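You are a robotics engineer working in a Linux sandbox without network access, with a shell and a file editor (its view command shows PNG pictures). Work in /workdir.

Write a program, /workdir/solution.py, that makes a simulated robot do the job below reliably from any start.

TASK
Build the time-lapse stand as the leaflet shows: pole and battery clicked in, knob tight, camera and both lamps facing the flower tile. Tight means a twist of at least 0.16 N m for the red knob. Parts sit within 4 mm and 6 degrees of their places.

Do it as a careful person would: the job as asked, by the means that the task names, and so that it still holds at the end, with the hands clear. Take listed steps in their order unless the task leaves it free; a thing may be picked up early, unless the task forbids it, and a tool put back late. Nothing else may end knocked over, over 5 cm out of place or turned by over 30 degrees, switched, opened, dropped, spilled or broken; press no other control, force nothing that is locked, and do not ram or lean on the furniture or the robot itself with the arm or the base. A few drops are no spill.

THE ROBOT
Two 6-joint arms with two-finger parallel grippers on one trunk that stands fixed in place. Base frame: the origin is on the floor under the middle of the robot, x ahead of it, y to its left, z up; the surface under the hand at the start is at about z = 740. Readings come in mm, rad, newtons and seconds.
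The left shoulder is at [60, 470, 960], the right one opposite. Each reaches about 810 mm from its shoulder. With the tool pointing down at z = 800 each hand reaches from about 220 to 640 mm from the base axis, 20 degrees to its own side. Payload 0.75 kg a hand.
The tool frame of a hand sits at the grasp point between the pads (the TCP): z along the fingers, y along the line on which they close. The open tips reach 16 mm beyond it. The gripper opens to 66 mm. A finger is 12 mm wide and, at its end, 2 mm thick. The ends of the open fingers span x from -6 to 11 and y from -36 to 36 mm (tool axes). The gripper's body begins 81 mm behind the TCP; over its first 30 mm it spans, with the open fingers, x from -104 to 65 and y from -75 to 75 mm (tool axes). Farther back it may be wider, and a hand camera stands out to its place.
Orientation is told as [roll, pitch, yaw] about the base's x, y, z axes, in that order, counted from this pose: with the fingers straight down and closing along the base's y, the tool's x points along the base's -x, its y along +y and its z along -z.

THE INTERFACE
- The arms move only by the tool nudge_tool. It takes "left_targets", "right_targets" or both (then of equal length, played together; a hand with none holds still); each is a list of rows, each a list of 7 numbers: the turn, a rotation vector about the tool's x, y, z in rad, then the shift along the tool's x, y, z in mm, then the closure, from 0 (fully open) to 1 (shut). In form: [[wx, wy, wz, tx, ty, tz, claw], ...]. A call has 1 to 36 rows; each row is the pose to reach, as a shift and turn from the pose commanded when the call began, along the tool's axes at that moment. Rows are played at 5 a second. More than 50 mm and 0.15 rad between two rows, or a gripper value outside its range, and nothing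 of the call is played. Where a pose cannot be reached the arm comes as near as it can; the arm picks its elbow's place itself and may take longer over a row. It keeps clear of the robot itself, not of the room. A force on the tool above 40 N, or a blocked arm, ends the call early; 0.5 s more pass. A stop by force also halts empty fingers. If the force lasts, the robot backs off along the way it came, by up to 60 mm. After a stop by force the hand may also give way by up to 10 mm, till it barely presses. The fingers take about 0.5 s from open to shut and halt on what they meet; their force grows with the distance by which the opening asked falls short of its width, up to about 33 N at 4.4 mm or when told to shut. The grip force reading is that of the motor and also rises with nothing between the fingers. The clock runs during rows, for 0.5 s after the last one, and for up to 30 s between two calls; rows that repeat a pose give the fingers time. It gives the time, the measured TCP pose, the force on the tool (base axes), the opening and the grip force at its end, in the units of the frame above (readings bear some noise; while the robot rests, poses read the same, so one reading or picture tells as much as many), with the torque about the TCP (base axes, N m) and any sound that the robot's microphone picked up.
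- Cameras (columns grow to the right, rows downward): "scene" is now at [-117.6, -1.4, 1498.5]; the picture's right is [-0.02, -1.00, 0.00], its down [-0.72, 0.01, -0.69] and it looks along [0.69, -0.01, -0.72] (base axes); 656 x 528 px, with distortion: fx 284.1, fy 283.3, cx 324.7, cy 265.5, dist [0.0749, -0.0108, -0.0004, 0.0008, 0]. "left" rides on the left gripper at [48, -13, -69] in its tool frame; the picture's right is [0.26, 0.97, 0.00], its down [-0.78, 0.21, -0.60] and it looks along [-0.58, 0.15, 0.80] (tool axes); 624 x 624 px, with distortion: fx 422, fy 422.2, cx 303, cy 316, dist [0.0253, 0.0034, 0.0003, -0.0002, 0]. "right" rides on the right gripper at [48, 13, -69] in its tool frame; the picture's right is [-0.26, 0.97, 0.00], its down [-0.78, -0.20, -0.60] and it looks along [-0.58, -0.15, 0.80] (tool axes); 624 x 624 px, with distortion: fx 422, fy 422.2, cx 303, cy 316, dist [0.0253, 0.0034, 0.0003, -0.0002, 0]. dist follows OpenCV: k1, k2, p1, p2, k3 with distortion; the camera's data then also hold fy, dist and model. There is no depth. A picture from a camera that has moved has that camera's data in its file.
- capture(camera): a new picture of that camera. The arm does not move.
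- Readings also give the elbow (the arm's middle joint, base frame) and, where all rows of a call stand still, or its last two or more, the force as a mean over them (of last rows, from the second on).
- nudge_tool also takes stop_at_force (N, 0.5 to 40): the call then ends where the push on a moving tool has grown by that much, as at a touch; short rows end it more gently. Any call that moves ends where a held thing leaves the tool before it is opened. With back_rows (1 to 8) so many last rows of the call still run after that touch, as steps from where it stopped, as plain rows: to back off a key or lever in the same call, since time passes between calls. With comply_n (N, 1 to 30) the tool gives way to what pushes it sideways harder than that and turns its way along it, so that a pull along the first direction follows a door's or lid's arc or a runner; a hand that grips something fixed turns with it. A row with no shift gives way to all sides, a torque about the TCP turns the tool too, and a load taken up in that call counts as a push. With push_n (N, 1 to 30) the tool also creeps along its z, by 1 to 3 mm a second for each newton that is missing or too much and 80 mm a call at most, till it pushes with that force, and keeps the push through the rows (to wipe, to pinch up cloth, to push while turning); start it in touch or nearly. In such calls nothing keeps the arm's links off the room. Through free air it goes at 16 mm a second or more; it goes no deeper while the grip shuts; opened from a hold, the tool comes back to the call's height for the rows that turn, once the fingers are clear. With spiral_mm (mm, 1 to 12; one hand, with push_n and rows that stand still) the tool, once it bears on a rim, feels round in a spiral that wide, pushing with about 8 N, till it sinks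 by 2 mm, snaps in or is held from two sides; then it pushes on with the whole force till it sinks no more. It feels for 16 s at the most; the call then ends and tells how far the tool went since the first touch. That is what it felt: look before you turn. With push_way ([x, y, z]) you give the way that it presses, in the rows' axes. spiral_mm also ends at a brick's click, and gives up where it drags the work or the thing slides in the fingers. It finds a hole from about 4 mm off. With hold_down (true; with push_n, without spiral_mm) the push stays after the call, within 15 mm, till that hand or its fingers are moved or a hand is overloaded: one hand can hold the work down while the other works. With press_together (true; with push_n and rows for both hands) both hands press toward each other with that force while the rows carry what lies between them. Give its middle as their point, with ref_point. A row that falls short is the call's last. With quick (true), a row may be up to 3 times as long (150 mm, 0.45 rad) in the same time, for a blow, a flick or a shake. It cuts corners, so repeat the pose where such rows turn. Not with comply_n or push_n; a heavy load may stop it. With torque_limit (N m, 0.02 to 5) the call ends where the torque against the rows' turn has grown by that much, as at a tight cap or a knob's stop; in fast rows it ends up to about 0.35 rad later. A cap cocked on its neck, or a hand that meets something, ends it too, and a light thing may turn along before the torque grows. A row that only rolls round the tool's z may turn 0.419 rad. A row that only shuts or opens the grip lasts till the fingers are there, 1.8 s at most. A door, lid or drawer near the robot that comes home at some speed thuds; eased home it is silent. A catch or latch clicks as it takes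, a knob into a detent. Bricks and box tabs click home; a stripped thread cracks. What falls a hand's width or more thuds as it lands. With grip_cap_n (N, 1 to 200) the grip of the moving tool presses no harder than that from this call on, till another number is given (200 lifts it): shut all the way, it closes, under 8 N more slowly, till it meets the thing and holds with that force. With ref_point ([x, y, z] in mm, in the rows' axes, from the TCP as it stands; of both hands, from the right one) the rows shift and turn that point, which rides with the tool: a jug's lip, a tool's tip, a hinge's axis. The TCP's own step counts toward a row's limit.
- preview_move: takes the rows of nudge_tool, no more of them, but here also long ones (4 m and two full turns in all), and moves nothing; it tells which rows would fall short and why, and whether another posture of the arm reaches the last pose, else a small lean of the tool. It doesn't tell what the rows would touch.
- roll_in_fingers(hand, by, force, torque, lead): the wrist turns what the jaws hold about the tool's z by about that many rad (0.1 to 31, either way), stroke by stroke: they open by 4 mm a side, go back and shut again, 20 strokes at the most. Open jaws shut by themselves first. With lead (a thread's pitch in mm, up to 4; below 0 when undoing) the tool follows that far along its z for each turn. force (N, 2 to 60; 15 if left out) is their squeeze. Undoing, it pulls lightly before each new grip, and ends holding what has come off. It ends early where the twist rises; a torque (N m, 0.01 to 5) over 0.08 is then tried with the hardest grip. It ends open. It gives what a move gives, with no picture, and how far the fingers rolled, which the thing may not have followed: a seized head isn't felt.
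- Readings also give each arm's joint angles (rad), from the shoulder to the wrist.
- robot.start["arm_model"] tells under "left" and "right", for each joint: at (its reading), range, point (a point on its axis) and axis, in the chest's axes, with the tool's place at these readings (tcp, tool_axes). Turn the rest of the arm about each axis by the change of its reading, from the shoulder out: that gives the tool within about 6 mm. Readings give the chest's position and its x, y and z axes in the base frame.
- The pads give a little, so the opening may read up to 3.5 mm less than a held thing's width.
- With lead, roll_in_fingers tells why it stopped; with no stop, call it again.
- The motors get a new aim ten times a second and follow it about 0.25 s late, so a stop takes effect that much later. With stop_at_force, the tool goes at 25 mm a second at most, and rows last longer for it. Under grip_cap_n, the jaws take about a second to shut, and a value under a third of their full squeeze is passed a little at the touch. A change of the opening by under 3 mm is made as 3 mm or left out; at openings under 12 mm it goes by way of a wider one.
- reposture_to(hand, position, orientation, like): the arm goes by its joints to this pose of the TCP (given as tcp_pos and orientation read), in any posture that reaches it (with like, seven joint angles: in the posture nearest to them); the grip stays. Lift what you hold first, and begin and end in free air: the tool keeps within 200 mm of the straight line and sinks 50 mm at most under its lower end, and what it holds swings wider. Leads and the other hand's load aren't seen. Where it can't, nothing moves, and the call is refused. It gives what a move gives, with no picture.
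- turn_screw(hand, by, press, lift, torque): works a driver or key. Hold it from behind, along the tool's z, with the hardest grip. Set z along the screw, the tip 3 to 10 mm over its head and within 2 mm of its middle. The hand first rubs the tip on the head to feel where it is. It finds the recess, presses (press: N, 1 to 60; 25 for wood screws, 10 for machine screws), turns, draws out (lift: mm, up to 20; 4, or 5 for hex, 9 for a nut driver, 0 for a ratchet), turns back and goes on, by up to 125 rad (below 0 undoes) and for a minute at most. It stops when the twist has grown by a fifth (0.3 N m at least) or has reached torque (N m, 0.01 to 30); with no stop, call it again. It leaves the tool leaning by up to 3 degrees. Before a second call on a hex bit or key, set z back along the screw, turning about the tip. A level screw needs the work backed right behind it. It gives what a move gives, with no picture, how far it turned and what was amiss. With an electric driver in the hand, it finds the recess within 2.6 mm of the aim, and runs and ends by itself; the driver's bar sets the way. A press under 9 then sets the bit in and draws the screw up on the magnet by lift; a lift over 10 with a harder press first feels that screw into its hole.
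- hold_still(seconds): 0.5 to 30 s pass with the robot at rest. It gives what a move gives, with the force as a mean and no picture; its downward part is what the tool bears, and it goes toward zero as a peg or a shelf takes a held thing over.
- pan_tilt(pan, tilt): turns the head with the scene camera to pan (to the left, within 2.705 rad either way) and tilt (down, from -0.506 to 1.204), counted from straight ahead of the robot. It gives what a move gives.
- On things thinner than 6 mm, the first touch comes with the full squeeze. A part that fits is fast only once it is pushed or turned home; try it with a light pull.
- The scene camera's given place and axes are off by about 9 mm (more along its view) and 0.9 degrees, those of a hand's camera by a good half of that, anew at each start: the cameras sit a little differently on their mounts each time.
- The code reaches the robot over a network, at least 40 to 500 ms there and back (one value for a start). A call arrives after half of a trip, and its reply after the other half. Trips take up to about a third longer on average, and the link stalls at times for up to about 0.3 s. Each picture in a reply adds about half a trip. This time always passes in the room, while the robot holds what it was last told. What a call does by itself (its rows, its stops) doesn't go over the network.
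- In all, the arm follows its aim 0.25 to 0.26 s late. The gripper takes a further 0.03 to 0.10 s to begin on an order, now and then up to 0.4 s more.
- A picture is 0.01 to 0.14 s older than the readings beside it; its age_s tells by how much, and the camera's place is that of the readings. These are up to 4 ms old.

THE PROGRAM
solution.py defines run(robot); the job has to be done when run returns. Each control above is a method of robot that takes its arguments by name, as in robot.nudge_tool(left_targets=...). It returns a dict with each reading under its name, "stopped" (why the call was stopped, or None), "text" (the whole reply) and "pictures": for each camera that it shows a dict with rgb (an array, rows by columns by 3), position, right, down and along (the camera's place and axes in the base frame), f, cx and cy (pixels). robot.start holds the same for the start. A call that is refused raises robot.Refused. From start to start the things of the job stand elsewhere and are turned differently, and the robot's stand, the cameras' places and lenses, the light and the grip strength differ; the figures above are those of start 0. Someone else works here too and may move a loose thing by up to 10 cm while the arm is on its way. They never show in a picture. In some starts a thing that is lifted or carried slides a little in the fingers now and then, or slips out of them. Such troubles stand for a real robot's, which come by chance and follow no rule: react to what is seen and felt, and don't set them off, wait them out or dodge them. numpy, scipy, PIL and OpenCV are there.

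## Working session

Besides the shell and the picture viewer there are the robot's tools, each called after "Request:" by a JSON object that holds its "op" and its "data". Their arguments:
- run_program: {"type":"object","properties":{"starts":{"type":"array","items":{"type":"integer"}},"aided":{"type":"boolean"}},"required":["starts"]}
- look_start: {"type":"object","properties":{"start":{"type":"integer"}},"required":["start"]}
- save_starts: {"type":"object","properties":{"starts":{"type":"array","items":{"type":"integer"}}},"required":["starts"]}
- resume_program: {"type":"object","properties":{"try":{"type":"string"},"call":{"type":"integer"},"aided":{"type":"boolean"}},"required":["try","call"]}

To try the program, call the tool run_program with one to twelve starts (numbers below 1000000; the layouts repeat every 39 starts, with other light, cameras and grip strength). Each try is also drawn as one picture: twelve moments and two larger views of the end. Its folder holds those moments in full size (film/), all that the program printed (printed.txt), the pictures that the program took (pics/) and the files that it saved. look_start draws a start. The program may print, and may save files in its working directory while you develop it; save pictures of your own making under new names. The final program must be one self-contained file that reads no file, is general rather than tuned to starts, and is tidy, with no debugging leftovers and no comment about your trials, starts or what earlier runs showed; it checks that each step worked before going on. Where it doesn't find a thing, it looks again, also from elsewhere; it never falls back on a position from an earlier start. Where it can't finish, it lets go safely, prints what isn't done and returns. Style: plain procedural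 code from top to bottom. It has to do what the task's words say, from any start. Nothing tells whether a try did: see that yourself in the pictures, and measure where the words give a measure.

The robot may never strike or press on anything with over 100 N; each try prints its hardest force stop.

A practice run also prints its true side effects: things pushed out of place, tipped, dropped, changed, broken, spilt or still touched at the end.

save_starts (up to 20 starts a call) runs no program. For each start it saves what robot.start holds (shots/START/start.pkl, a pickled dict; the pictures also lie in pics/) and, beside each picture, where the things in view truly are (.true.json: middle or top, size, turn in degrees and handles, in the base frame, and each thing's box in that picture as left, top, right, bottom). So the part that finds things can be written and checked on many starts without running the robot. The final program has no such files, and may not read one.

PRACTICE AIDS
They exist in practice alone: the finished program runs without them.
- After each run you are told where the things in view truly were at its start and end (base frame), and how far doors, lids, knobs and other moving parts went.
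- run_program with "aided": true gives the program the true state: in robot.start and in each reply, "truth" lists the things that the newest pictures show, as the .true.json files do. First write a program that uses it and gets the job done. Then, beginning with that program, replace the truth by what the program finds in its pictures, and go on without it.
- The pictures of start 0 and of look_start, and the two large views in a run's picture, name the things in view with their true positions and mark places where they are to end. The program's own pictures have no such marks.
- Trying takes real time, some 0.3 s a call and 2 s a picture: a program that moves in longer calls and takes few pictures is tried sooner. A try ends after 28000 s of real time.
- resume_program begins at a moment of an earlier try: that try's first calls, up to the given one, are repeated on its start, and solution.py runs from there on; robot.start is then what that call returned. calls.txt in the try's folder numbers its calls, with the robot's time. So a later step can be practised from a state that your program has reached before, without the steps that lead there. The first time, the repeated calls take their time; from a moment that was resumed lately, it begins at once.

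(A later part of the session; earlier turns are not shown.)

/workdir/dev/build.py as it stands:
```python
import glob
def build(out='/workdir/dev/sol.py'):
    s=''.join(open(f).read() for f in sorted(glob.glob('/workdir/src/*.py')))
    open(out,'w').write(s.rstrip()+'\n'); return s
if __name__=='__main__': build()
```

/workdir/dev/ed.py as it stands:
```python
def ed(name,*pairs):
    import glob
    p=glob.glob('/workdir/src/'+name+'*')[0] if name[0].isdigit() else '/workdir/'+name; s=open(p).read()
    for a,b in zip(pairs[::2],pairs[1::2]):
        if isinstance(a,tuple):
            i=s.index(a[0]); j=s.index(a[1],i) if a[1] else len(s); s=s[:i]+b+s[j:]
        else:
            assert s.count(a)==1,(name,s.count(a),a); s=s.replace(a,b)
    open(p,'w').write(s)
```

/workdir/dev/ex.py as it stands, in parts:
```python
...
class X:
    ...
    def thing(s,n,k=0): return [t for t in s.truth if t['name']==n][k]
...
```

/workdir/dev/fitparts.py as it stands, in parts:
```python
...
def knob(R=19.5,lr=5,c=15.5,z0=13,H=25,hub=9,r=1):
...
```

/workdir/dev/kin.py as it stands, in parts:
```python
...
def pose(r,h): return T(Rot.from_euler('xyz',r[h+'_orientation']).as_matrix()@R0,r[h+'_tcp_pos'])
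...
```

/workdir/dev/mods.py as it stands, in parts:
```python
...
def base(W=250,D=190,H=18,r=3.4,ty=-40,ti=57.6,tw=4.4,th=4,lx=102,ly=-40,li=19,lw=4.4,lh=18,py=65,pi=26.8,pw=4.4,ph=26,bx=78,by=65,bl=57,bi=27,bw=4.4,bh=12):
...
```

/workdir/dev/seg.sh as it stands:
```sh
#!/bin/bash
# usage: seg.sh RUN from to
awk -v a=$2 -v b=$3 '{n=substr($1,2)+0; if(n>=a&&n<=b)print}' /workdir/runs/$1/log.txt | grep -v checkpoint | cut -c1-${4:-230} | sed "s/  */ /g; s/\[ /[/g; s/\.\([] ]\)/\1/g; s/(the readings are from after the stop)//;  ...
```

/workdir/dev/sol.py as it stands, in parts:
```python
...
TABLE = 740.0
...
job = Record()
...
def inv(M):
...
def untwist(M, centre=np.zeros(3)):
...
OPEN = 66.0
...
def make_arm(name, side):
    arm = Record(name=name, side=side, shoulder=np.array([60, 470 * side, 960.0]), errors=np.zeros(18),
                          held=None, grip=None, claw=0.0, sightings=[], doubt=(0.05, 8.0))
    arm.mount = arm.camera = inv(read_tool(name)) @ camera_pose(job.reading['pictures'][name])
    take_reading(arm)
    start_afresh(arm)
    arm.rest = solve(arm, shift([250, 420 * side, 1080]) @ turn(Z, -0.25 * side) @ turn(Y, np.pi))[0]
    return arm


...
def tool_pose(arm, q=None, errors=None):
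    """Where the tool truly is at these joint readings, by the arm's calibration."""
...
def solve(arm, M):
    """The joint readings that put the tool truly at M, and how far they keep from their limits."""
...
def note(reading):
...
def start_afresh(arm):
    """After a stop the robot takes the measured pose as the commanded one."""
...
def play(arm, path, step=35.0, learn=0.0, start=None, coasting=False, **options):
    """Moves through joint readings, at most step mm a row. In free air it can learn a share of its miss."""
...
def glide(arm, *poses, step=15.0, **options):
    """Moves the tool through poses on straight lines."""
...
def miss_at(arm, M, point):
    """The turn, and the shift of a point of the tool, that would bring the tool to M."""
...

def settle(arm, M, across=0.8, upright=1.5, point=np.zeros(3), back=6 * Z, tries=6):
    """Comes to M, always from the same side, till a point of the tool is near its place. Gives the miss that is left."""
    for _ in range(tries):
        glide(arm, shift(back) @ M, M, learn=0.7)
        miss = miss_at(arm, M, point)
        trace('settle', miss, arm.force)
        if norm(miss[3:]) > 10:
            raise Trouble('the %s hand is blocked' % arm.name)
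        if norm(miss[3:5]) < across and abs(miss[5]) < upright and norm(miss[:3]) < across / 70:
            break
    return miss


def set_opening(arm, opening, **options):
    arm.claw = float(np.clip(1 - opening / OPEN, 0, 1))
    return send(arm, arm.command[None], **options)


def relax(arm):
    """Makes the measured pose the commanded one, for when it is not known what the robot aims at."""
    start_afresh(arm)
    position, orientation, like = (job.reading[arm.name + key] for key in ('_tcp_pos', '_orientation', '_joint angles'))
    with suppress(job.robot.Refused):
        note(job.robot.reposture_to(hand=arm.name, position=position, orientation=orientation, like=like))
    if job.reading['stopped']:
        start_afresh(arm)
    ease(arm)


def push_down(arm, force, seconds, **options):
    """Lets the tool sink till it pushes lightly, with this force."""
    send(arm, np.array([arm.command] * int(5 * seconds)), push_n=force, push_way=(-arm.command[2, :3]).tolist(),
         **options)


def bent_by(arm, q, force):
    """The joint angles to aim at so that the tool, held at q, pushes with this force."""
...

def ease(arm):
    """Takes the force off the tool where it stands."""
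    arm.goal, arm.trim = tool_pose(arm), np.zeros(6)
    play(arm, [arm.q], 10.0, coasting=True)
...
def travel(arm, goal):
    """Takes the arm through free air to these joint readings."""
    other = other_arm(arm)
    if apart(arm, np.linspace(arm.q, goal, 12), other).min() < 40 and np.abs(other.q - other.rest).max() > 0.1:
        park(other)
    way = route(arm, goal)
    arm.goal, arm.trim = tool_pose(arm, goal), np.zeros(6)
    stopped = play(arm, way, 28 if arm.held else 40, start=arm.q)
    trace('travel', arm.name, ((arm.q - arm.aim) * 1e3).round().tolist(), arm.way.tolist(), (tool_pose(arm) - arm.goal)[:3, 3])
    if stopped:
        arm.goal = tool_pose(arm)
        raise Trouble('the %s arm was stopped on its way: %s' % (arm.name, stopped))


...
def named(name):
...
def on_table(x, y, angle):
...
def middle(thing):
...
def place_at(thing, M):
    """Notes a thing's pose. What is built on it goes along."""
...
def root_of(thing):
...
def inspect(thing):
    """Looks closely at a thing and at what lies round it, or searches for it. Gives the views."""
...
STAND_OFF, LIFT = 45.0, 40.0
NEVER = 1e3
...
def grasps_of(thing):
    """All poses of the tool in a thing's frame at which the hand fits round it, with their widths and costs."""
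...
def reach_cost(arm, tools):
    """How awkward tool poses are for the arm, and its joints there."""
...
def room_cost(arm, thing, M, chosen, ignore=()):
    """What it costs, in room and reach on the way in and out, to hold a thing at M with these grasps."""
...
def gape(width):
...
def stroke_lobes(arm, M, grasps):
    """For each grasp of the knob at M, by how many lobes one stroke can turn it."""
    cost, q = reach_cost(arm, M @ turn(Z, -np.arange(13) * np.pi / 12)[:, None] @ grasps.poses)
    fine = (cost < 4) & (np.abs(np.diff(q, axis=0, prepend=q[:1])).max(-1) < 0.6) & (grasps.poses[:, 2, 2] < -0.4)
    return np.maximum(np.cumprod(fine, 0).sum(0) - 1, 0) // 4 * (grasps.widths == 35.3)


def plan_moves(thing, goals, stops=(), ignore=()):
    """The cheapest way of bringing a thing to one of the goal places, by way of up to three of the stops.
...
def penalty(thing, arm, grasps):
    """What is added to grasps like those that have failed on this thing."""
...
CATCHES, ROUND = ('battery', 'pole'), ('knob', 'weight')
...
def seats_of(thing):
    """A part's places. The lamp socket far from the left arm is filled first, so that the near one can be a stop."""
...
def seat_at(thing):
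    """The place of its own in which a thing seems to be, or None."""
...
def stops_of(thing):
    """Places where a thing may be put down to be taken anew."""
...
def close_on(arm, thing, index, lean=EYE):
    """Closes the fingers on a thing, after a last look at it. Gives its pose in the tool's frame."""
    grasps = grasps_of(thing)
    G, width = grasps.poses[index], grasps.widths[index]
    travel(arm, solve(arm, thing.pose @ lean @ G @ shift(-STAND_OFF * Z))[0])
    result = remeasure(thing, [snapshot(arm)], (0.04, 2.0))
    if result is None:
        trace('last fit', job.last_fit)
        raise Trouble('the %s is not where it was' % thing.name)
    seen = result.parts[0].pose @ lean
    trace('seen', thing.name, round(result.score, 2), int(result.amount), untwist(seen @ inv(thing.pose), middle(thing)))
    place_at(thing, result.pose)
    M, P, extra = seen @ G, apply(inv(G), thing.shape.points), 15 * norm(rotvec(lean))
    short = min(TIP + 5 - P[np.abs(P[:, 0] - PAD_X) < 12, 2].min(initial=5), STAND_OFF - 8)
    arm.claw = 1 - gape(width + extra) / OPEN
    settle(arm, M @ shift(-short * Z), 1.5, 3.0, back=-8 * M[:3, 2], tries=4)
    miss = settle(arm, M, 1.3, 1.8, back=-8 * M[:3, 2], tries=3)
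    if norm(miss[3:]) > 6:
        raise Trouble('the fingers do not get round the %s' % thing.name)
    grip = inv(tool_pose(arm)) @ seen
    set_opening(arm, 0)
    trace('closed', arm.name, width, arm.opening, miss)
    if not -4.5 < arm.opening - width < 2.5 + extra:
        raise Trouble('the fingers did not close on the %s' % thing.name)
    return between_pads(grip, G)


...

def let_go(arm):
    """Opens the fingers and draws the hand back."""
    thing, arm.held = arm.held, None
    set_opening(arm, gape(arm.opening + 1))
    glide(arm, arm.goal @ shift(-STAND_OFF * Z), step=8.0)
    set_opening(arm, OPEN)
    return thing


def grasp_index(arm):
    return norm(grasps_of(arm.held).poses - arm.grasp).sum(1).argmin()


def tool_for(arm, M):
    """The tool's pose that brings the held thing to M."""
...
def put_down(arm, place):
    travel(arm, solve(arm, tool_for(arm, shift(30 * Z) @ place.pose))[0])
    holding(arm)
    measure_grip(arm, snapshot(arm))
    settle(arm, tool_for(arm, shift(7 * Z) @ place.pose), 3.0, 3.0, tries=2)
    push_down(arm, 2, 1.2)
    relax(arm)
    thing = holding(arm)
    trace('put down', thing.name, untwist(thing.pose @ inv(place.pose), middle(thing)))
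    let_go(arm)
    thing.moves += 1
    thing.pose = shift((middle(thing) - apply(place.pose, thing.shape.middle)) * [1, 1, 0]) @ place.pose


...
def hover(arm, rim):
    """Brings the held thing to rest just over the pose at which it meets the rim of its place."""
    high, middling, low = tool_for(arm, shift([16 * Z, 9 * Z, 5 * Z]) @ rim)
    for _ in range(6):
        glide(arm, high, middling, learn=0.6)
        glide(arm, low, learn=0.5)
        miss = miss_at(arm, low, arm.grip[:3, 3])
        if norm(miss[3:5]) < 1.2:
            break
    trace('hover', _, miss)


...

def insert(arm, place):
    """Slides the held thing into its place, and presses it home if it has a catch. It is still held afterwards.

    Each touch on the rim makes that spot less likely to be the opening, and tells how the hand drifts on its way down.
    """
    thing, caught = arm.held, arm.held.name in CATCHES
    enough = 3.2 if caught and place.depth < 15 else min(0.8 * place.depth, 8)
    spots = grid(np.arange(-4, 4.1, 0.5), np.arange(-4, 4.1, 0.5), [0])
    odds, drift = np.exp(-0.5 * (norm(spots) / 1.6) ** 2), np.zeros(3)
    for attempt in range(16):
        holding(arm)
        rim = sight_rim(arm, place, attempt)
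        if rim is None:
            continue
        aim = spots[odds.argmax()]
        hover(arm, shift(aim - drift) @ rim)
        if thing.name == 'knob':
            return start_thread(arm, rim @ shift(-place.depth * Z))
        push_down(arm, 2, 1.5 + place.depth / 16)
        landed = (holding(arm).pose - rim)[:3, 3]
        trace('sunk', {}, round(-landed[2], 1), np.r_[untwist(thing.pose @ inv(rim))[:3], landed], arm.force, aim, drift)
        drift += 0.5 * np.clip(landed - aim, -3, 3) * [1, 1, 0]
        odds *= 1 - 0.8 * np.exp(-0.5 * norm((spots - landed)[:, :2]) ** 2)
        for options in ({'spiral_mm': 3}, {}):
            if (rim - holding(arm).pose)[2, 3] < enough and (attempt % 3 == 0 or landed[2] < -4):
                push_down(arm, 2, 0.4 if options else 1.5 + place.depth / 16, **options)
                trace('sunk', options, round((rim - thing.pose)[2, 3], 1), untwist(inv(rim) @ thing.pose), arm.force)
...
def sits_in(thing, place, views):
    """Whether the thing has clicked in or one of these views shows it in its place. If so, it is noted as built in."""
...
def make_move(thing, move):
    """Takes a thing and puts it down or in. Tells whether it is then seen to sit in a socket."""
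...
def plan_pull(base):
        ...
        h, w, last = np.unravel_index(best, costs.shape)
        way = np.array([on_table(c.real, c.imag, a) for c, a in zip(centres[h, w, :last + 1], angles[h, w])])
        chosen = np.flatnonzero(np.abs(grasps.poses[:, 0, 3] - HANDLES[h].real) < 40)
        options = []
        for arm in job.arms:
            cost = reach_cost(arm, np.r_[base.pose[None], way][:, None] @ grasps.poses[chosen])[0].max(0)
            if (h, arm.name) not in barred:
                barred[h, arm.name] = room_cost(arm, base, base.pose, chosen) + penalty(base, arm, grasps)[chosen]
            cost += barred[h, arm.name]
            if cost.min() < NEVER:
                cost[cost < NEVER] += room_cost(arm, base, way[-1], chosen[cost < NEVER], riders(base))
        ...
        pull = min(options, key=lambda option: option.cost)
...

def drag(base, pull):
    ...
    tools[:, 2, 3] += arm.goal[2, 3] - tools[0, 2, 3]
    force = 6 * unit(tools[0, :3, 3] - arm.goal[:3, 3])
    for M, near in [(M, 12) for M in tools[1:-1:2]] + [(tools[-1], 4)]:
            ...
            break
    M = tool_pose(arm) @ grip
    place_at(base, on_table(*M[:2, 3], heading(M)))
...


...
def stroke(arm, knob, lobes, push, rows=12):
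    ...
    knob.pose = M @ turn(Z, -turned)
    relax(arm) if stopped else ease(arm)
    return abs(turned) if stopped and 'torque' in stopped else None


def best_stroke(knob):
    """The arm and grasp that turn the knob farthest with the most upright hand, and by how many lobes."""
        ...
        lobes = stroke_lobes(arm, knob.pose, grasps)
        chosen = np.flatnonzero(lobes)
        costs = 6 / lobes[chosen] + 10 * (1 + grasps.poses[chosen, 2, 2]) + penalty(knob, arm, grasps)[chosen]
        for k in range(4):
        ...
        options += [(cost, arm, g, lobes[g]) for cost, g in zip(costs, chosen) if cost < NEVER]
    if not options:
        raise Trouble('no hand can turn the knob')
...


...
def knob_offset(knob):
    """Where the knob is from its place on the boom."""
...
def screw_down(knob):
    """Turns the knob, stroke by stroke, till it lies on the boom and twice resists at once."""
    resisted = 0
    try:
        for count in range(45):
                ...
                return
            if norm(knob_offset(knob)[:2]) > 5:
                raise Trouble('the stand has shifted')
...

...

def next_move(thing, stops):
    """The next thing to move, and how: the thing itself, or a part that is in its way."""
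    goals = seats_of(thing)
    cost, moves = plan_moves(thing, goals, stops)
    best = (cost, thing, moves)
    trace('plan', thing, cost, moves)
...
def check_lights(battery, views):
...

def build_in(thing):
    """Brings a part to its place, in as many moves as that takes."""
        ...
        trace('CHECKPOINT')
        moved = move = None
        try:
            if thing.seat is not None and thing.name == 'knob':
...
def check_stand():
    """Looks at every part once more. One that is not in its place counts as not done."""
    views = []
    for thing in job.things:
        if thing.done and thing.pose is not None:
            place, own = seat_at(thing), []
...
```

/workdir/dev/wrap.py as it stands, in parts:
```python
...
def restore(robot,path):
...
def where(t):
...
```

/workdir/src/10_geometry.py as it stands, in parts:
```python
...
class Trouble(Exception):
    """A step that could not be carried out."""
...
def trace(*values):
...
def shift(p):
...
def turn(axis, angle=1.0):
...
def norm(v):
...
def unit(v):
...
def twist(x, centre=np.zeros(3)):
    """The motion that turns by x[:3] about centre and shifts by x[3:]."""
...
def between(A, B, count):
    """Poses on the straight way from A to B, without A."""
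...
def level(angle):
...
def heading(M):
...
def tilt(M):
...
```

```bash
cd /workdir; dev/seg.sh 058_start13 578 866 130 | grep -E "TROUBLE|turn |stroke|sits |plan" | head -70; grep -E "TROUBLE" runs/058_start45/log.txt | sed -n 2,4p; dev/seg.sh 058_start45 387 432 150 | grep -v "travel\|settle"
```

```text
[578] TROUBLE no free way for the left arm
[581] TROUBLE in recover the left arm cannot follow a straight line there
[584] TROUBLE in recover the left arm cannot follow a straight line there
[587] TROUBLE in recover the left arm cannot follow a straight line there
[590] TROUBLE in recover the left arm cannot follow a straight line there
[602] sits knob 0.96 48 [-0.9 1.6 0.2 0.7 0.2 4.8]
[602] sits knob 0.92 81 [-0.4 0.7 1.3 -0 0.7 0.6]
[608] turn 0 left 22.48 [-0.2 0.7 4.1]
[609] stroke 2 120.26 [-0.3 -1.6 -0.7] [-11.5 8.3 -2.9] [-0.23, -0.44, 0.13] 32.9
[619] turn 1 left 15.03 [-0 1.2 1.2]
[620] stroke 2 120.04 [-1.1 -1.5 -0.4] [-11 8.4 -3.6] [0.02, -0.34, 0.07] 32.9
[632] turn 2 left 22.52 [-0 1.1 2.4]
[633] stroke 2 119.91 [-0.8 -1.8 -0.3] [-13.9 8.4 -7.3] [-0.19, -0.11, 0.13] 32.9
[643] turn 3 left 22.58 [0.1 1 0.7]
[644] stroke 2 119.91 [-0.7 -2.1 -0.8] [-12.3 8.2 -3.1] [-0.29, -0.14, 0.12] 32.9
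[654] turn 4 left 22.57 [0.1 1.1 0.5]
[655] stroke 2 119.9 [-0.9 -1.8 -0.6] [-11.6 7.4 -3.8] [-0.13, -0.32, 0.13] 33.1
[669] turn 5 left 30.09 [-0.1 1.1 1.1]
[670] stroke 2 119.88 [-2.1 -1.9 -0.7] [-11.2 5.7 -0.8] [-0.12, -0.13, 0.18] 33.1
[680] turn 6 left 30.02 [0.5 1 1.7]
[681] stroke 1 60.24 [-2.1 1.7 -0.6] [-17.2 13.3 0.4] [-0.28, -0.1, 0.07] 33.1
[687] TROUBLE no hand can turn the knob
[699] sits knob 1.0 42 [-0.1 0.1 0.8 0 0.6 2.8]
[705] turn 0 left 37.43 [-0.4 -0.1 1.7]
[706] stroke 1 60.32 [-2 1.3 -0.5] [-16.8 11.3 0.5] [-0.01, -0.12, 0.11] 33.1
[716] turn 1 left 37.41 [-0.9 -1.2 1.8]
[717] stroke 1 59.95 [-0.8 1.4 -0.5] [-12.9 7.8 0.5] [-0.15, -0.14, 0.17] 32.9
[727] turn 2 left 37.58 [-1.7 -1.2 1.4]
[728] stroke 2 120.53 [-3.5 -2.2 -0.8] [-15.6 8.5 -0.5] [-0.2, -0.14, 0.16] 33.1
[734] TROUBLE no hand can turn the knob
[746] sits knob 0.93 49 [0.6 0.1 0.1 0.3 -0.6 3.5]
[746] sits knob 0.87 85 [0 1.1 0.9 0.7 0.1 0.5]
[748] TROUBLE no hand can turn the knob
[760] sits knob 0.99 46 [0.4 0.9 0.2 0.3 -0.3 4.4]
[760] sits knob 0.89 82 [-0.4 1.1 1.1 0.3 -0.1 0.5]
[767] turn 0 left 30.0 [0.4 0.5 0.7]
[768] stroke 1 60.08 [-1.4 1.4 -0.3] [-14.9 11.4 0.1] [-0.28, -0.19, 0.13] 33.1
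[774] TROUBLE no hand can turn the knob
[786] sits knob 1.0 43 [0.1 -0.1 0.1 0.3 0.3 3.1]
[792] turn 0 left 37.59 [-0.6 -0.3 0.4]
[793] stroke 2 119.73 [-0.9 -1.3 -1.1] [-10.8 6.3 0 ] [-0.13, -0.11, 0.14] 33.1
[799] TROUBLE no hand can turn the knob
[811] sits knob 0.99 45 [-0.2 -0.4 1.3 -0.4 -0.1 2.7]
[813] TROUBLE no hand can turn the knob
[825] sits knob 0.97 46 [-0.7 -0.3 0.7 -0.3 -0.1 3.2]
[827] TROUBLE no hand can turn the knob
[839] sits knob 0.95 48 [0.9 -0.5 0.9 -0.4 -0.1 2.5]
[846] turn 0 left 44.91 [-0.4 -0.1 0.2]
[847] stroke 1 58.5 [-3.3 0.3 -1 ] [11.9 -6 5.7] [0.16, 0.08, -0.19] 33.8
[858] turn 1 left 37.53 [-1.1 -1.6 0.5]
[859] stroke 1 3.7 [0.5 0.1 -0.2] [-0.9 2.4 -2.8] [-0.18, -0.05, -0.12] 33.8
[393] TROUBLE the pole is not where it was
[426] TROUBLE no hand can bring the pole to its place
[517] TROUBLE the left arm cannot follow a straight line there
[387] holder base 0.73 225 [0.1 -0 -0 0.5 0.3 0.1]
[387] sits? lamp 0.89 0.97 100.0
[387] sits lamp 0.89 100 [-0.6 -0.2 -0.1 0.4 -0.8 -0.9]
[387] DONE lamp [273 124 814] yaw -3 tilt 0
[391] plan pole [343 468 751] yaw 108 tilt 91 12.86 l w16 z157 3>0 to [383 408]; l w26 z90 37>52 to [372 23]S
[393] last fit 0.03 0.06 63.0
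[393] TROUBLE the pole is not where it was
[401] plan pole [288 494 747] yaw 112 tilt 91 1000.0 []
[401] or move boom [393 -178 764] yaw -82 tilt 0 104.27 r w32 z19 0>0 to [509 -442]
[407] seen boom 0.96 194 [-0.1 0.3 -0.1 -0.1 -0.1 0.1]
[411] closed right 32 31.2 [-0.1 0.1 -0 -0.5 -0.1 -0.6]
[413] grip boom 0.92 191 [0 -0.3 0.2 0 0.1 -0.5]
[415] grip boom 0.9 191 [-0 0 -0 0 0 -0]
[419] put down boom [-0 0.2 0.1 -0.4 -2.2 -0.6]
[426] plan pole [290 491 749] yaw 112 tilt 91 1000.0 []
[426] TROUBLE no hand can bring the pole to its place
```

```bash
cd /workdir; cat > /tmp/q.py <<'EOF'
import sys,os; sys.path.insert(0,'/workdir/dev'); os.chdir('/tmp')
from wrap import *
restore(None,'/workdir/runs/058_start13/ck_817.pkl'); k=named('knob'); g=grasps_of(k)
print(where(k),[where(t) for t in job.things if t.name in('leaflet','boom','base')],job.back,job.width)
for arm in job.arms:
    print(arm.name,norm((middle(k)-arm.shoulder)[:2]),arm.errors[9:12])
    lobes=stroke_lobes(arm,k.pose,g)
    for i in np.flatnonzero(lobes):
        T=k.pose@g.poses[i]
        r=[room_cost(arm,k,k.pose@turn(Z,-j*np.pi/3),np.array([i]))[0] for j in range(lobes[i]+1)]
        m=[solve(arm,np.array([T2,T2@shift(-45*Z),shift(40*Z)@T2]))[1] for T2 in [k.pose@turn(Z,-j*np.pi/3)@g.poses[i] for j in range(lobes[i]+1)]]
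        print(i,lobes[i],'lean %.0f dir %.0f'%(np.degrees(np.pi-tilt(T)),np.degrees(np.arctan2(-T[1,2],-T[0,2]))),np.round(r,1),np.round(m,2).tolist())
EOF
python /tmp/q.py | cut -c1-200
```

```text
knob [447.  70. 937.] yaw -74 tilt 0 ['base [442.   6. 837.] yaw -4 tilt 0', 'leaflet [856.  53. 872.] yaw -91 tilt 0', 'boom [444.  38. 919.] yaw -4 tilt 0'] 860 650
left 556.1272222532842 [ 0.05  0.17 -0.49]
24 1 lean 0 dir -104 [1000. 1000.] [[0.17, -0.2, -0.11], [0.21, -0.09, -0.03]]
25 1 lean 8 dir -134 [1000.     0.4] [[0.16, -0.3, -0.13], [0.42, 0.33, 0.3]]
26 1 lean 15 dir -134 [1000.     0.4] [[0.15, -0.3, -0.15], [0.48, 0.47, 0.45]]
48 3 lean 0 dir -104 [1000. 1000. 1000. 1000.] [[0.19, -0.14, -0.07], [0.15, -0.3, -0.17], [0.14, -0.3, -0.21], [0.17, -0.2, -0.11]]
93 3 lean 23 dir -134 [1000.     0.4    0.4 1000. ] [[0.16, -0.3, -0.12], [0.67, 0.74, 0.66], [0.67, 0.75, 0.67], [0.2, -0.11, -0.04]]
94 3 lean 15 dir -134 [1000.     0.4    0.4 1000. ] [[0.17, -0.27, -0.11], [0.59, 0.54, 0.48], [0.59, 0.55, 0.49], [0.19, -0.13, -0.06]]
95 3 lean 8 dir -134 [1000.     0.4    0.4 1000. ] [[0.18, -0.18, -0.09], [0.41, 0.28, 0.25], [0.41, 0.29, 0.25], [0.18, -0.16, -0.09]]
113 1 lean 52 dir 106 [   0.4 1000. ] [[0.35, 0.41, 0.41], [0.2, -0.09, 0.07]]
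114 1 lean 45 dir 106 [   0.4 1000. ] [[0.41, 0.47, 0.49], [0.2, -0.09, 0.04]]
115 1 lean 37 dir 106 [   0.4 1000. ] [[0.51, 0.59, 0.62], [0.2, -0.09, 0.02]]
116 1 lean 30 dir 106 [   0.4 1000. ] [[0.66, 0.74, 0.76], [0.2, -0.1, -0.01]]
117 1 lean 22 dir 106 [   0.4 1000. ] [[0.67, 0.75, 0.67], [0.2, -0.11, -0.04]]
118 1 lean 15 dir 106 [   0.4 1000. ] [[0.59, 0.55, 0.49], [0.19, -0.13, -0.06]]
119 1 lean 7 dir 106 [   0.4 1000. ] [[0.41, 0.29, 0.25], [0.18, -0.16, -0.09]]
120 2 lean 0 dir -104 [1000. 1000. 1000.] [[0.14, -0.3, -0.21], [0.17, -0.2, -0.11], [0.21, -0.09, -0.03]]
144 3 lean 0 dir -104 [1000. 1000. 1000. 1000.] [[0.22, -0.07, -0.02], [0.19, -0.14, -0.07], [0.15, -0.3, -0.17], [0.14, -0.3, -0.21]]
145 1 lean 7 dir 106 [   0.4 1000. ] [[0.32, 0.32, 0.31], [0.2, -0.11, -0.05]]
146 1 lean 15 dir 106 [   0.4 1000. ] [[0.37, 0.37, 0.35], [0.21, -0.09, -0.03]]
147 1 lean 22 dir 106 [   0.4 1000. ] [[0.46, 0.45, 0.42], [0.21, -0.08, -0.0]]
148 1 lean 30 dir 106 [   0.4 1000. ] [[0.58, 0.57, 0.53], [0.22, -0.07, 0.02]]
149 1 lean 37 dir 106 [   0.4 1000. ] [[0.48, 0.56, 0.58], [0.22, -0.06, 0.04]]
150 1 lean 45 dir 106 [   0.4 1000. ] [[0.38, 0.45, 0.46], [0.22, -0.06, 0.07]]
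151 1 lean 52 dir 106 [   0.4 1000. ] [[0.33, 0.39, 0.38], [0.22, -0.06, 0.09]]
152 1 lean 60 dir 106 [   0.8 1000. ] [[0.36, 0.41, 0.37], [0.2, -0.07, 0.11]]
211 2 lean 37 dir 166 [   0.4    0.4 1000. ] [[0.54, 0.62, 0.64], [0.51, 0.59, 0.62], [0.2, -0.09, 0.02]]
212 2 lean 30 dir 166 [   0.4    0.4 1000. ] [[0.68, 0.76, 0.75], [0.66, 0.74, 0.76], [0.2, -0.1, -0.01]]
213 2 lean 22 dir 166 [   0.4    0.4 1000. ] [[0.67, 0.74, 0.66], [0.67, 0.75, 0.67], [0.2, -0.11, -0.04]]
214 2 lean 15 dir 166 [   0.4    0.4 1000. ] [[0.59, 0.54, 0.48], [0.59, 0.55, 0.49], [0.19, -0.13, -0.06]]
215 2 lean 7 dir 166 [   0.4    0.4 1000. ] [[0.41, 0.28, 0.25], [0.41, 0.29, 0.25], [0.18, -0.16, -0.09]]
216 3 lean 0 dir -104 [1000. 1000. 1000. 1000.] [[0.15, -0.3, -0.17], [0.14, -0.3, -0.21], [0.17, -0.2, -0.11], [0.21, -0.09, -0.03]]
right 664.2515169178531 [-0.05 -0.17 -0.32]
```

```bash
cd /workdir; cp -r src /tmp/src_058; cat > /tmp/e.py <<'EOF'
import sys; sys.path.insert(0,'/workdir/dev')
from ed import ed
ed('30', ("def settle(", "def set_opening"), '''def run_up(arm, M, back):
    """A pose a shift back from M, raised if the shoulder would else move too little to overcome its friction."""
    q, start = solve(arm, np.array([M, shift(back) @ M]))[0]
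    if abs(start[1] - q[1]) < 0.011:
        start[1] = q[1] - 0.014
    return tool_pose(arm, start)


def settle(arm, M, across, upright, back, tries):
    """Comes to M, always from the same side, till the tool is near enough. Gives the miss that is left."""
    for _ in range(tries):
        glide(arm, run_up(arm, M, back), M, learn=0.7)
        miss = miss_at(arm, M, np.zeros(3))
        trace('settle', miss, arm.force)
        if norm(miss[3:]) > (6 if arm.force[2] > 10 else 14):
            raise Trouble('the %s hand is blocked' % arm.name)
        if norm(miss[3:5]) < across and abs(miss[5]) < upright and norm(miss[:3]) < across / 70:
            break
    return miss


''', ("def relax(arm):", "def push_down"), '''def drop_command(arm):
    """Makes the measured pose the commanded one, for when it is not known what the robot aims at."""
    start_afresh(arm)
    position, orientation, like = (job.reading[arm.name + key] for key in ('_tcp_pos', '_orientation', '_joint angles'))
    with suppress(job.robot.Refused):
        note(job.robot.reposture_to(hand=arm.name, position=position, orientation=orientation, like=like))
    if job.reading['stopped']:
        start_afresh(arm)


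''', ("def ease(arm):", None), '''def relax(arm, afresh=False):
    """Takes the force off the tool where it stands."""
    if afresh or job.reading['stopped']:
        drop_command(arm)
    arm.goal, arm.trim = tool_pose(arm), np.zeros(6)
    play(arm, [arm.q], 10.0, coasting=True)


''')
import glob,re
for f in glob.glob('/workdir/src/*.py'):
    s=open(f).read()
    s=s.replace("        if stopped:\n            return relax(arm)\n    ease(arm)","        if stopped:\n            break\n    ease(arm)").replace("relax(arm) if stopped else ease(arm)","ease(arm)")
    s=re.sub(r'(?<!def )relax\(arm\)','relax(arm, afresh=True)',s); s=re.sub(r'\bease\(','relax(',s)
    open(f,'w').write(s)
ed('80', "settle(arm, M @ shift(-short * Z), 1.5, 3.0, back=-8 * M[:3, 2], tries=4)", "settle(arm, M @ shift(-short * Z), 1.5, 3.0, -8 * M[:3, 2], 4)",
 "settle(arm, M, 1.3, 1.8, back=-8 * M[:3, 2], tries=3)", "settle(arm, M, 1.3, 1.8, -8 * M[:3, 2], 3)",
 "3.0, 3.0, tries=2)", "3.0, 3.0, 6 * Z, 2)",
 """    high, middling, low = tool_for(arm, shift([16 * Z, 9 * Z, 5 * Z]) @ rim)
""", """    low = tool_for(arm, shift(5 * Z) @ rim)
    high = run_up(arm, low, 11 * Z)
""", "glide(arm, high, middling, learn=0.6)", "glide(arm, high, between(high, low, 3)[1], learn=0.6)",
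 ("def let_go(arm):", "def grasp_index"), '''def let_go(arm):
    """Opens the fingers and draws the hand back, leaning it outwards if the arm is too short for that."""
    arm.held = None
    set_opening(arm, gape(arm.opening + 1))
    back = arm.goal @ shift(-STAND_OFF * Z)
    axis = unit(np.cross(back[:3, 2], back[:3, 3] - arm.shoulder))
    leant = twist(np.outer(np.arange(0, 0.4, 0.02), np.r_[axis, 0, 0, 0]), back[:3, 3]) @ back
    glide(arm, leant[np.minimum(solve(arm, leant)[1], -0.05).argmax()], step=8.0)
    set_opening(arm, OPEN)


''', "    start_afresh(arm)\n    relax(arm, afresh=True)\n    if arm.held is None or", "    relax(arm, afresh=True)\n    if arm.held is None or",
 """    if thing.name == 'knob':
        local = shift((inv(place.holder.pose) @ thing.pose)[2, 3] * Z) @ turn(Z, heading(inv(place.holder.pose) @ thing.pose))
""", "")
ed('70', """    cost, q = reach_cost(arm, M @ turn(Z, -np.arange(13) * np.pi / 12)[:, None] @ grasps.poses)
    fine = (cost < 4) & (np.abs(np.diff(q, axis=0, prepend=q[:1])).max(-1) < 0.6) & (grasps.poses[:, 2, 2] < -0.4)
""", """    tools = M @ turn(Z, -np.arange(13) * np.pi / 12)[:, None] @ grasps.poses
    cost, q = reach_cost(arm, tools)
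    fine = (cost < 4) & (np.abs(np.diff(q, axis=0, prepend=q[:1])).max(-1) < 0.6) & (grasps.poses[:, 2, 2] < -0.4)
    fine &= solve(arm, tools @ shift(-STAND_OFF * Z))[1] > -0.03
""")
ed('87', ("        chosen = np.flatnonzero(lobes)\n", "    if not options"), '''        chosen, room = np.flatnonzero(lobes), np.zeros(len(lobes))
        costs = 10 * (1 + grasps.poses[:, 2, 2]) + penalty(knob, arm, grasps)
        for k in range(4):
            chosen = chosen[(lobes[chosen] >= k) & (room[chosen] < NEVER)]
            if len(chosen):
                room[chosen] += room_cost(arm, knob, knob.pose @ turn(Z, -k * np.pi / 3), chosen)
            options += [(costs[g] + 6 / k + room[g] / (k + 1), arm, g, k) for g in chosen if k and room[g] < NEVER]
''', "    resisted = 0\n    try:", "    resisted, first = 0, knob_offset(knob)\n    try:", "norm(knob_offset(knob)[:2]) > 5", "norm((knob_offset(knob) - first)[:2]) > 5")
ed('85', """            cost += barred[h, arm.name]
""", """            closing = base.pose[:2, :3] @ grasps.poses[chosen, :3, 1].T
            cost += barred[h, arm.name] + 1.5 * (1 - np.abs(level(w * np.pi / 18)[:2] @ closing))
""", ("    force = 6 * unit(", "    M = tool_pose(arm) @ grip"), '''    along = unit(tools[-1, :3, 3] - arm.goal[:3, 3])
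    force = 6 * along
    for M, near in [(M, 12) for M in tools[1:-1:2]] + [(tools[-1], 4)]:
        for _ in range(6):
            stopped = play(arm, [bent_by(arm, solve(arm, M)[0], force)], 8.0)
            behind = (M - tool_pose(arm))[:3, 3] * [1, 1, 0]
            trace('drag', force, behind, (M - tool_pose(arm))[2, 3], arm.force, arm.opening)
            force = force + 0.2 * behind
            if stopped or behind @ along < near or norm(force) > 22:
                break
        if stopped or norm(force) > 22:
            break
''')
ed('90', """def next_move(thing, stops):
    \"\"\"The next thing to move, and how: the thing itself, or a part that is in its way.\"\"\"
    goals = seats_of(thing)
    cost, moves = plan_moves(thing, goals, stops)
""", """def next_move(thing):
    \"\"\"The next thing to move, and how: the thing itself, or a part that is in its way.\"\"\"
    goals = seats_of(thing)
    for _ in range(3):
        stops = stops_of(thing)
        cost, moves = plan_moves(thing, goals, stops)
        if moves:
            break
""", ("def build_in(thing):", "            move = None\n            if thing.name == 'knob'"), '''def in_place(thing):
    """Looks at a part and tells whether it sits in its place. A knob that is up on the stud is never pulled off."""
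    if thing.name == 'knob' and thing.seat is not None:
        inspect(root_of(thing))
        thing.seat = None
    views = inspect(thing)
    if thing.name == 'knob':
        thing.seat = named('boom') if thing.pose[2, 3] > TABLE + 150 else None
        return thing.seat is not None
    if thing.name == 'battery' and not thing.clicked:
        check_lights(thing, views)
    place = seat_at(thing)
    return place is not None and sits_in(thing, place, views)


def build_in(thing):
    """Brings a part to its place, in as many moves as that takes."""
    job.catch = thing if thing.name in CATCHES else None
    for _ in range(20):
        trace('CHECKPOINT')
        moved = move = None
        try:
            if not in_place(thing):
                moved, move = next_move(thing)
                if moved is not thing:
                    inspect(moved)
                if not make_move(moved, move) or seat_at(thing) is None:
                    continue
''')
ed('80', """    insert(arm, place)
    let_go(arm)
    return sits_in(""", """    insert(arm, place)
    let_go(arm)
    if thing.name == 'knob':
        thing.seat = place.holder
        return True
    return sits_in(""")
ed('95', '''    """Looks at every part once more. One that is not in its place counts as not done."""''', '''    """Looks once more at every part that only rests in its place. One that is not there counts as not done."""''',
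 "        if thing.done and thing.pose is not None:", "        if thing.done and thing.name in ('tile', 'lamp', 'camera', 'weight'):")
EOF
python /tmp/e.py && python dev/build.py && grep -n "relax(\|let_go(" src/*.py | cut -c1-120; grep -n -A7 "^def between" src/10*; grep -n -A3 "^def level" src/10*
```

```text
src/30_arms.py:207:def relax(arm, afresh=False):
src/64_survey.py:108:        relax(arm, afresh=True)
src/80_handling.py:74:def let_go(arm):
src/80_handling.py:100:    relax(arm, afresh=True)
src/80_handling.py:103:    let_go(arm)
src/80_handling.py:186:        relax(arm, afresh=True)
src/80_handling.py:214:    relax(arm)
src/80_handling.py:246:    let_go(arm)
src/80_handling.py:255:    relax(arm, afresh=True)
src/80_handling.py:258:            let_go(arm)
src/85_walking.py:105:    relax(arm)
src/85_walking.py:106:    let_go(arm)
src/87_screwing.py:17:    relax(arm)
src/87_screwing.py:43:    relax(arm, afresh=True)
src/87_screwing.py:73:            let_go(arm)
src/90_steps.py:60:            relax(arm, afresh=True)
src/90_steps.py:61:            let_go(arm)
src/90_steps.py:80:            let_go(move.arm)
src/95_main.py:21:            relax(move.arm)
src/95_main.py:22:            let_go(move.arm)
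88:def between(A, B, count):
89-    """Poses on the straight way from A to B, without A."""
90-    x = untwist(B @ inv(A), A[:3, 3])
91-    return twist(np.linspace(0, 1, count + 1)[1:, None] * x, A[:3, 3]) @ A
92-
93-
94-def level(angle):
95-    return np.array([np.cos(angle), np.sin(angle), 0])
94:def level(angle):
95-    return np.array([np.cos(angle), np.sin(angle), 0])
96-
97-
```

```bash
cd /workdir; cat > /tmp/e.py <<'EOF'
import sys; sys.path.insert(0,'/workdir/dev')
from ed import ed
ed('85', """            behind = (M - tool_pose(arm))[:3, 3] * [1, 1, 0]
""", """            behind, now = (M - tool_pose(arm))[:3, 3] * [1, 1, 0], tool_pose(arm) @ grip
            if not stopped:
                place_at(base, on_table(*now[:2, 3], heading(now)))
""", """    M = tool_pose(arm) @ grip
    place_at(base, on_table(*M[:2, 3], heading(M)))
""", "")
EOF
python /tmp/e.py && python dev/build.py && python -m pyflakes dev/sol.py 2>&1 | head; cat > /tmp/q.py <<'EOF'
import sys,os; sys.path.insert(0,'/workdir/dev'); os.chdir('/tmp')
from wrap import *
for ck in ('058_start13/ck_817','058_start13/ck_752','058_start2/ck_987','058_start69/ck_411'):
    restore(None,'/workdir/runs/%s.pkl'%ck); k=named('knob'); g=grasps_of(k); P=k.pose; o=[]
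    for a in np.arange(0,60,10):
        k.pose=P@turn(Z,np.radians(a)); t0=time.time()
        try: arm,i,n=best_stroke(k); o.append('%s %d lean%d'%(arm.name[0],n,np.degrees(np.pi-tilt(k.pose@g.poses[i]))))
        except Trouble: o.append('NONE')
    print(ck,o,'%.1fs'%(time.time()-t0))
a=job.arms[0]; M=tool_pose(a); print(untwist(run_up(a,M,8*Z)@inv(M),M[:3,3]))
EOF
python /tmp/q.py; timeout 300 python dev/walk1.py 0 30 6
```

```text
python3.13: No module named pyflakes
058_start13/ck_817 ['l 1 lean7', 'l 2 lean7', 'l 2 lean7', 'l 2 lean7', 'l 2 lean7', 'l 2 lean7'] 0.1s
058_start13/ck_752 ['l 1 lean7', 'l 2 lean7', 'l 2 lean7', 'l 2 lean7', 'l 2 lean7', 'l 2 lean15'] 0.1s
058_start2/ck_987 ['l 1 lean30', 'l 1 lean22', 'l 1 lean22', 'l 1 lean30', 'r 1 lean30', 'r 1 lean30'] 0.0s
058_start69/ck_411 ['l 3 lean0', 'l 3 lean0', 'l 3 lean0', 'l 3 lean0', 'l 3 lean0', 'l 3 lean0'] 0.1s
[-0.01 -0.01  0.    0.04  0.06 16.45]
 0 e200 (415,-11|-89) r37>(316,-20|-96) 1s D547  1 1 1 1 1 1 1 2 1
 6 e200 (492,27|-89) l7>(471,57|-83) l37>(333,48|-76) 2s D527  1 1 1 1 1 1 1 2 1
30 e200 (458,95|-89) l37>(308,95|-89) l7>(312,69|-84) 2s D505  1 1 1 1 1 1 1 2 1
```

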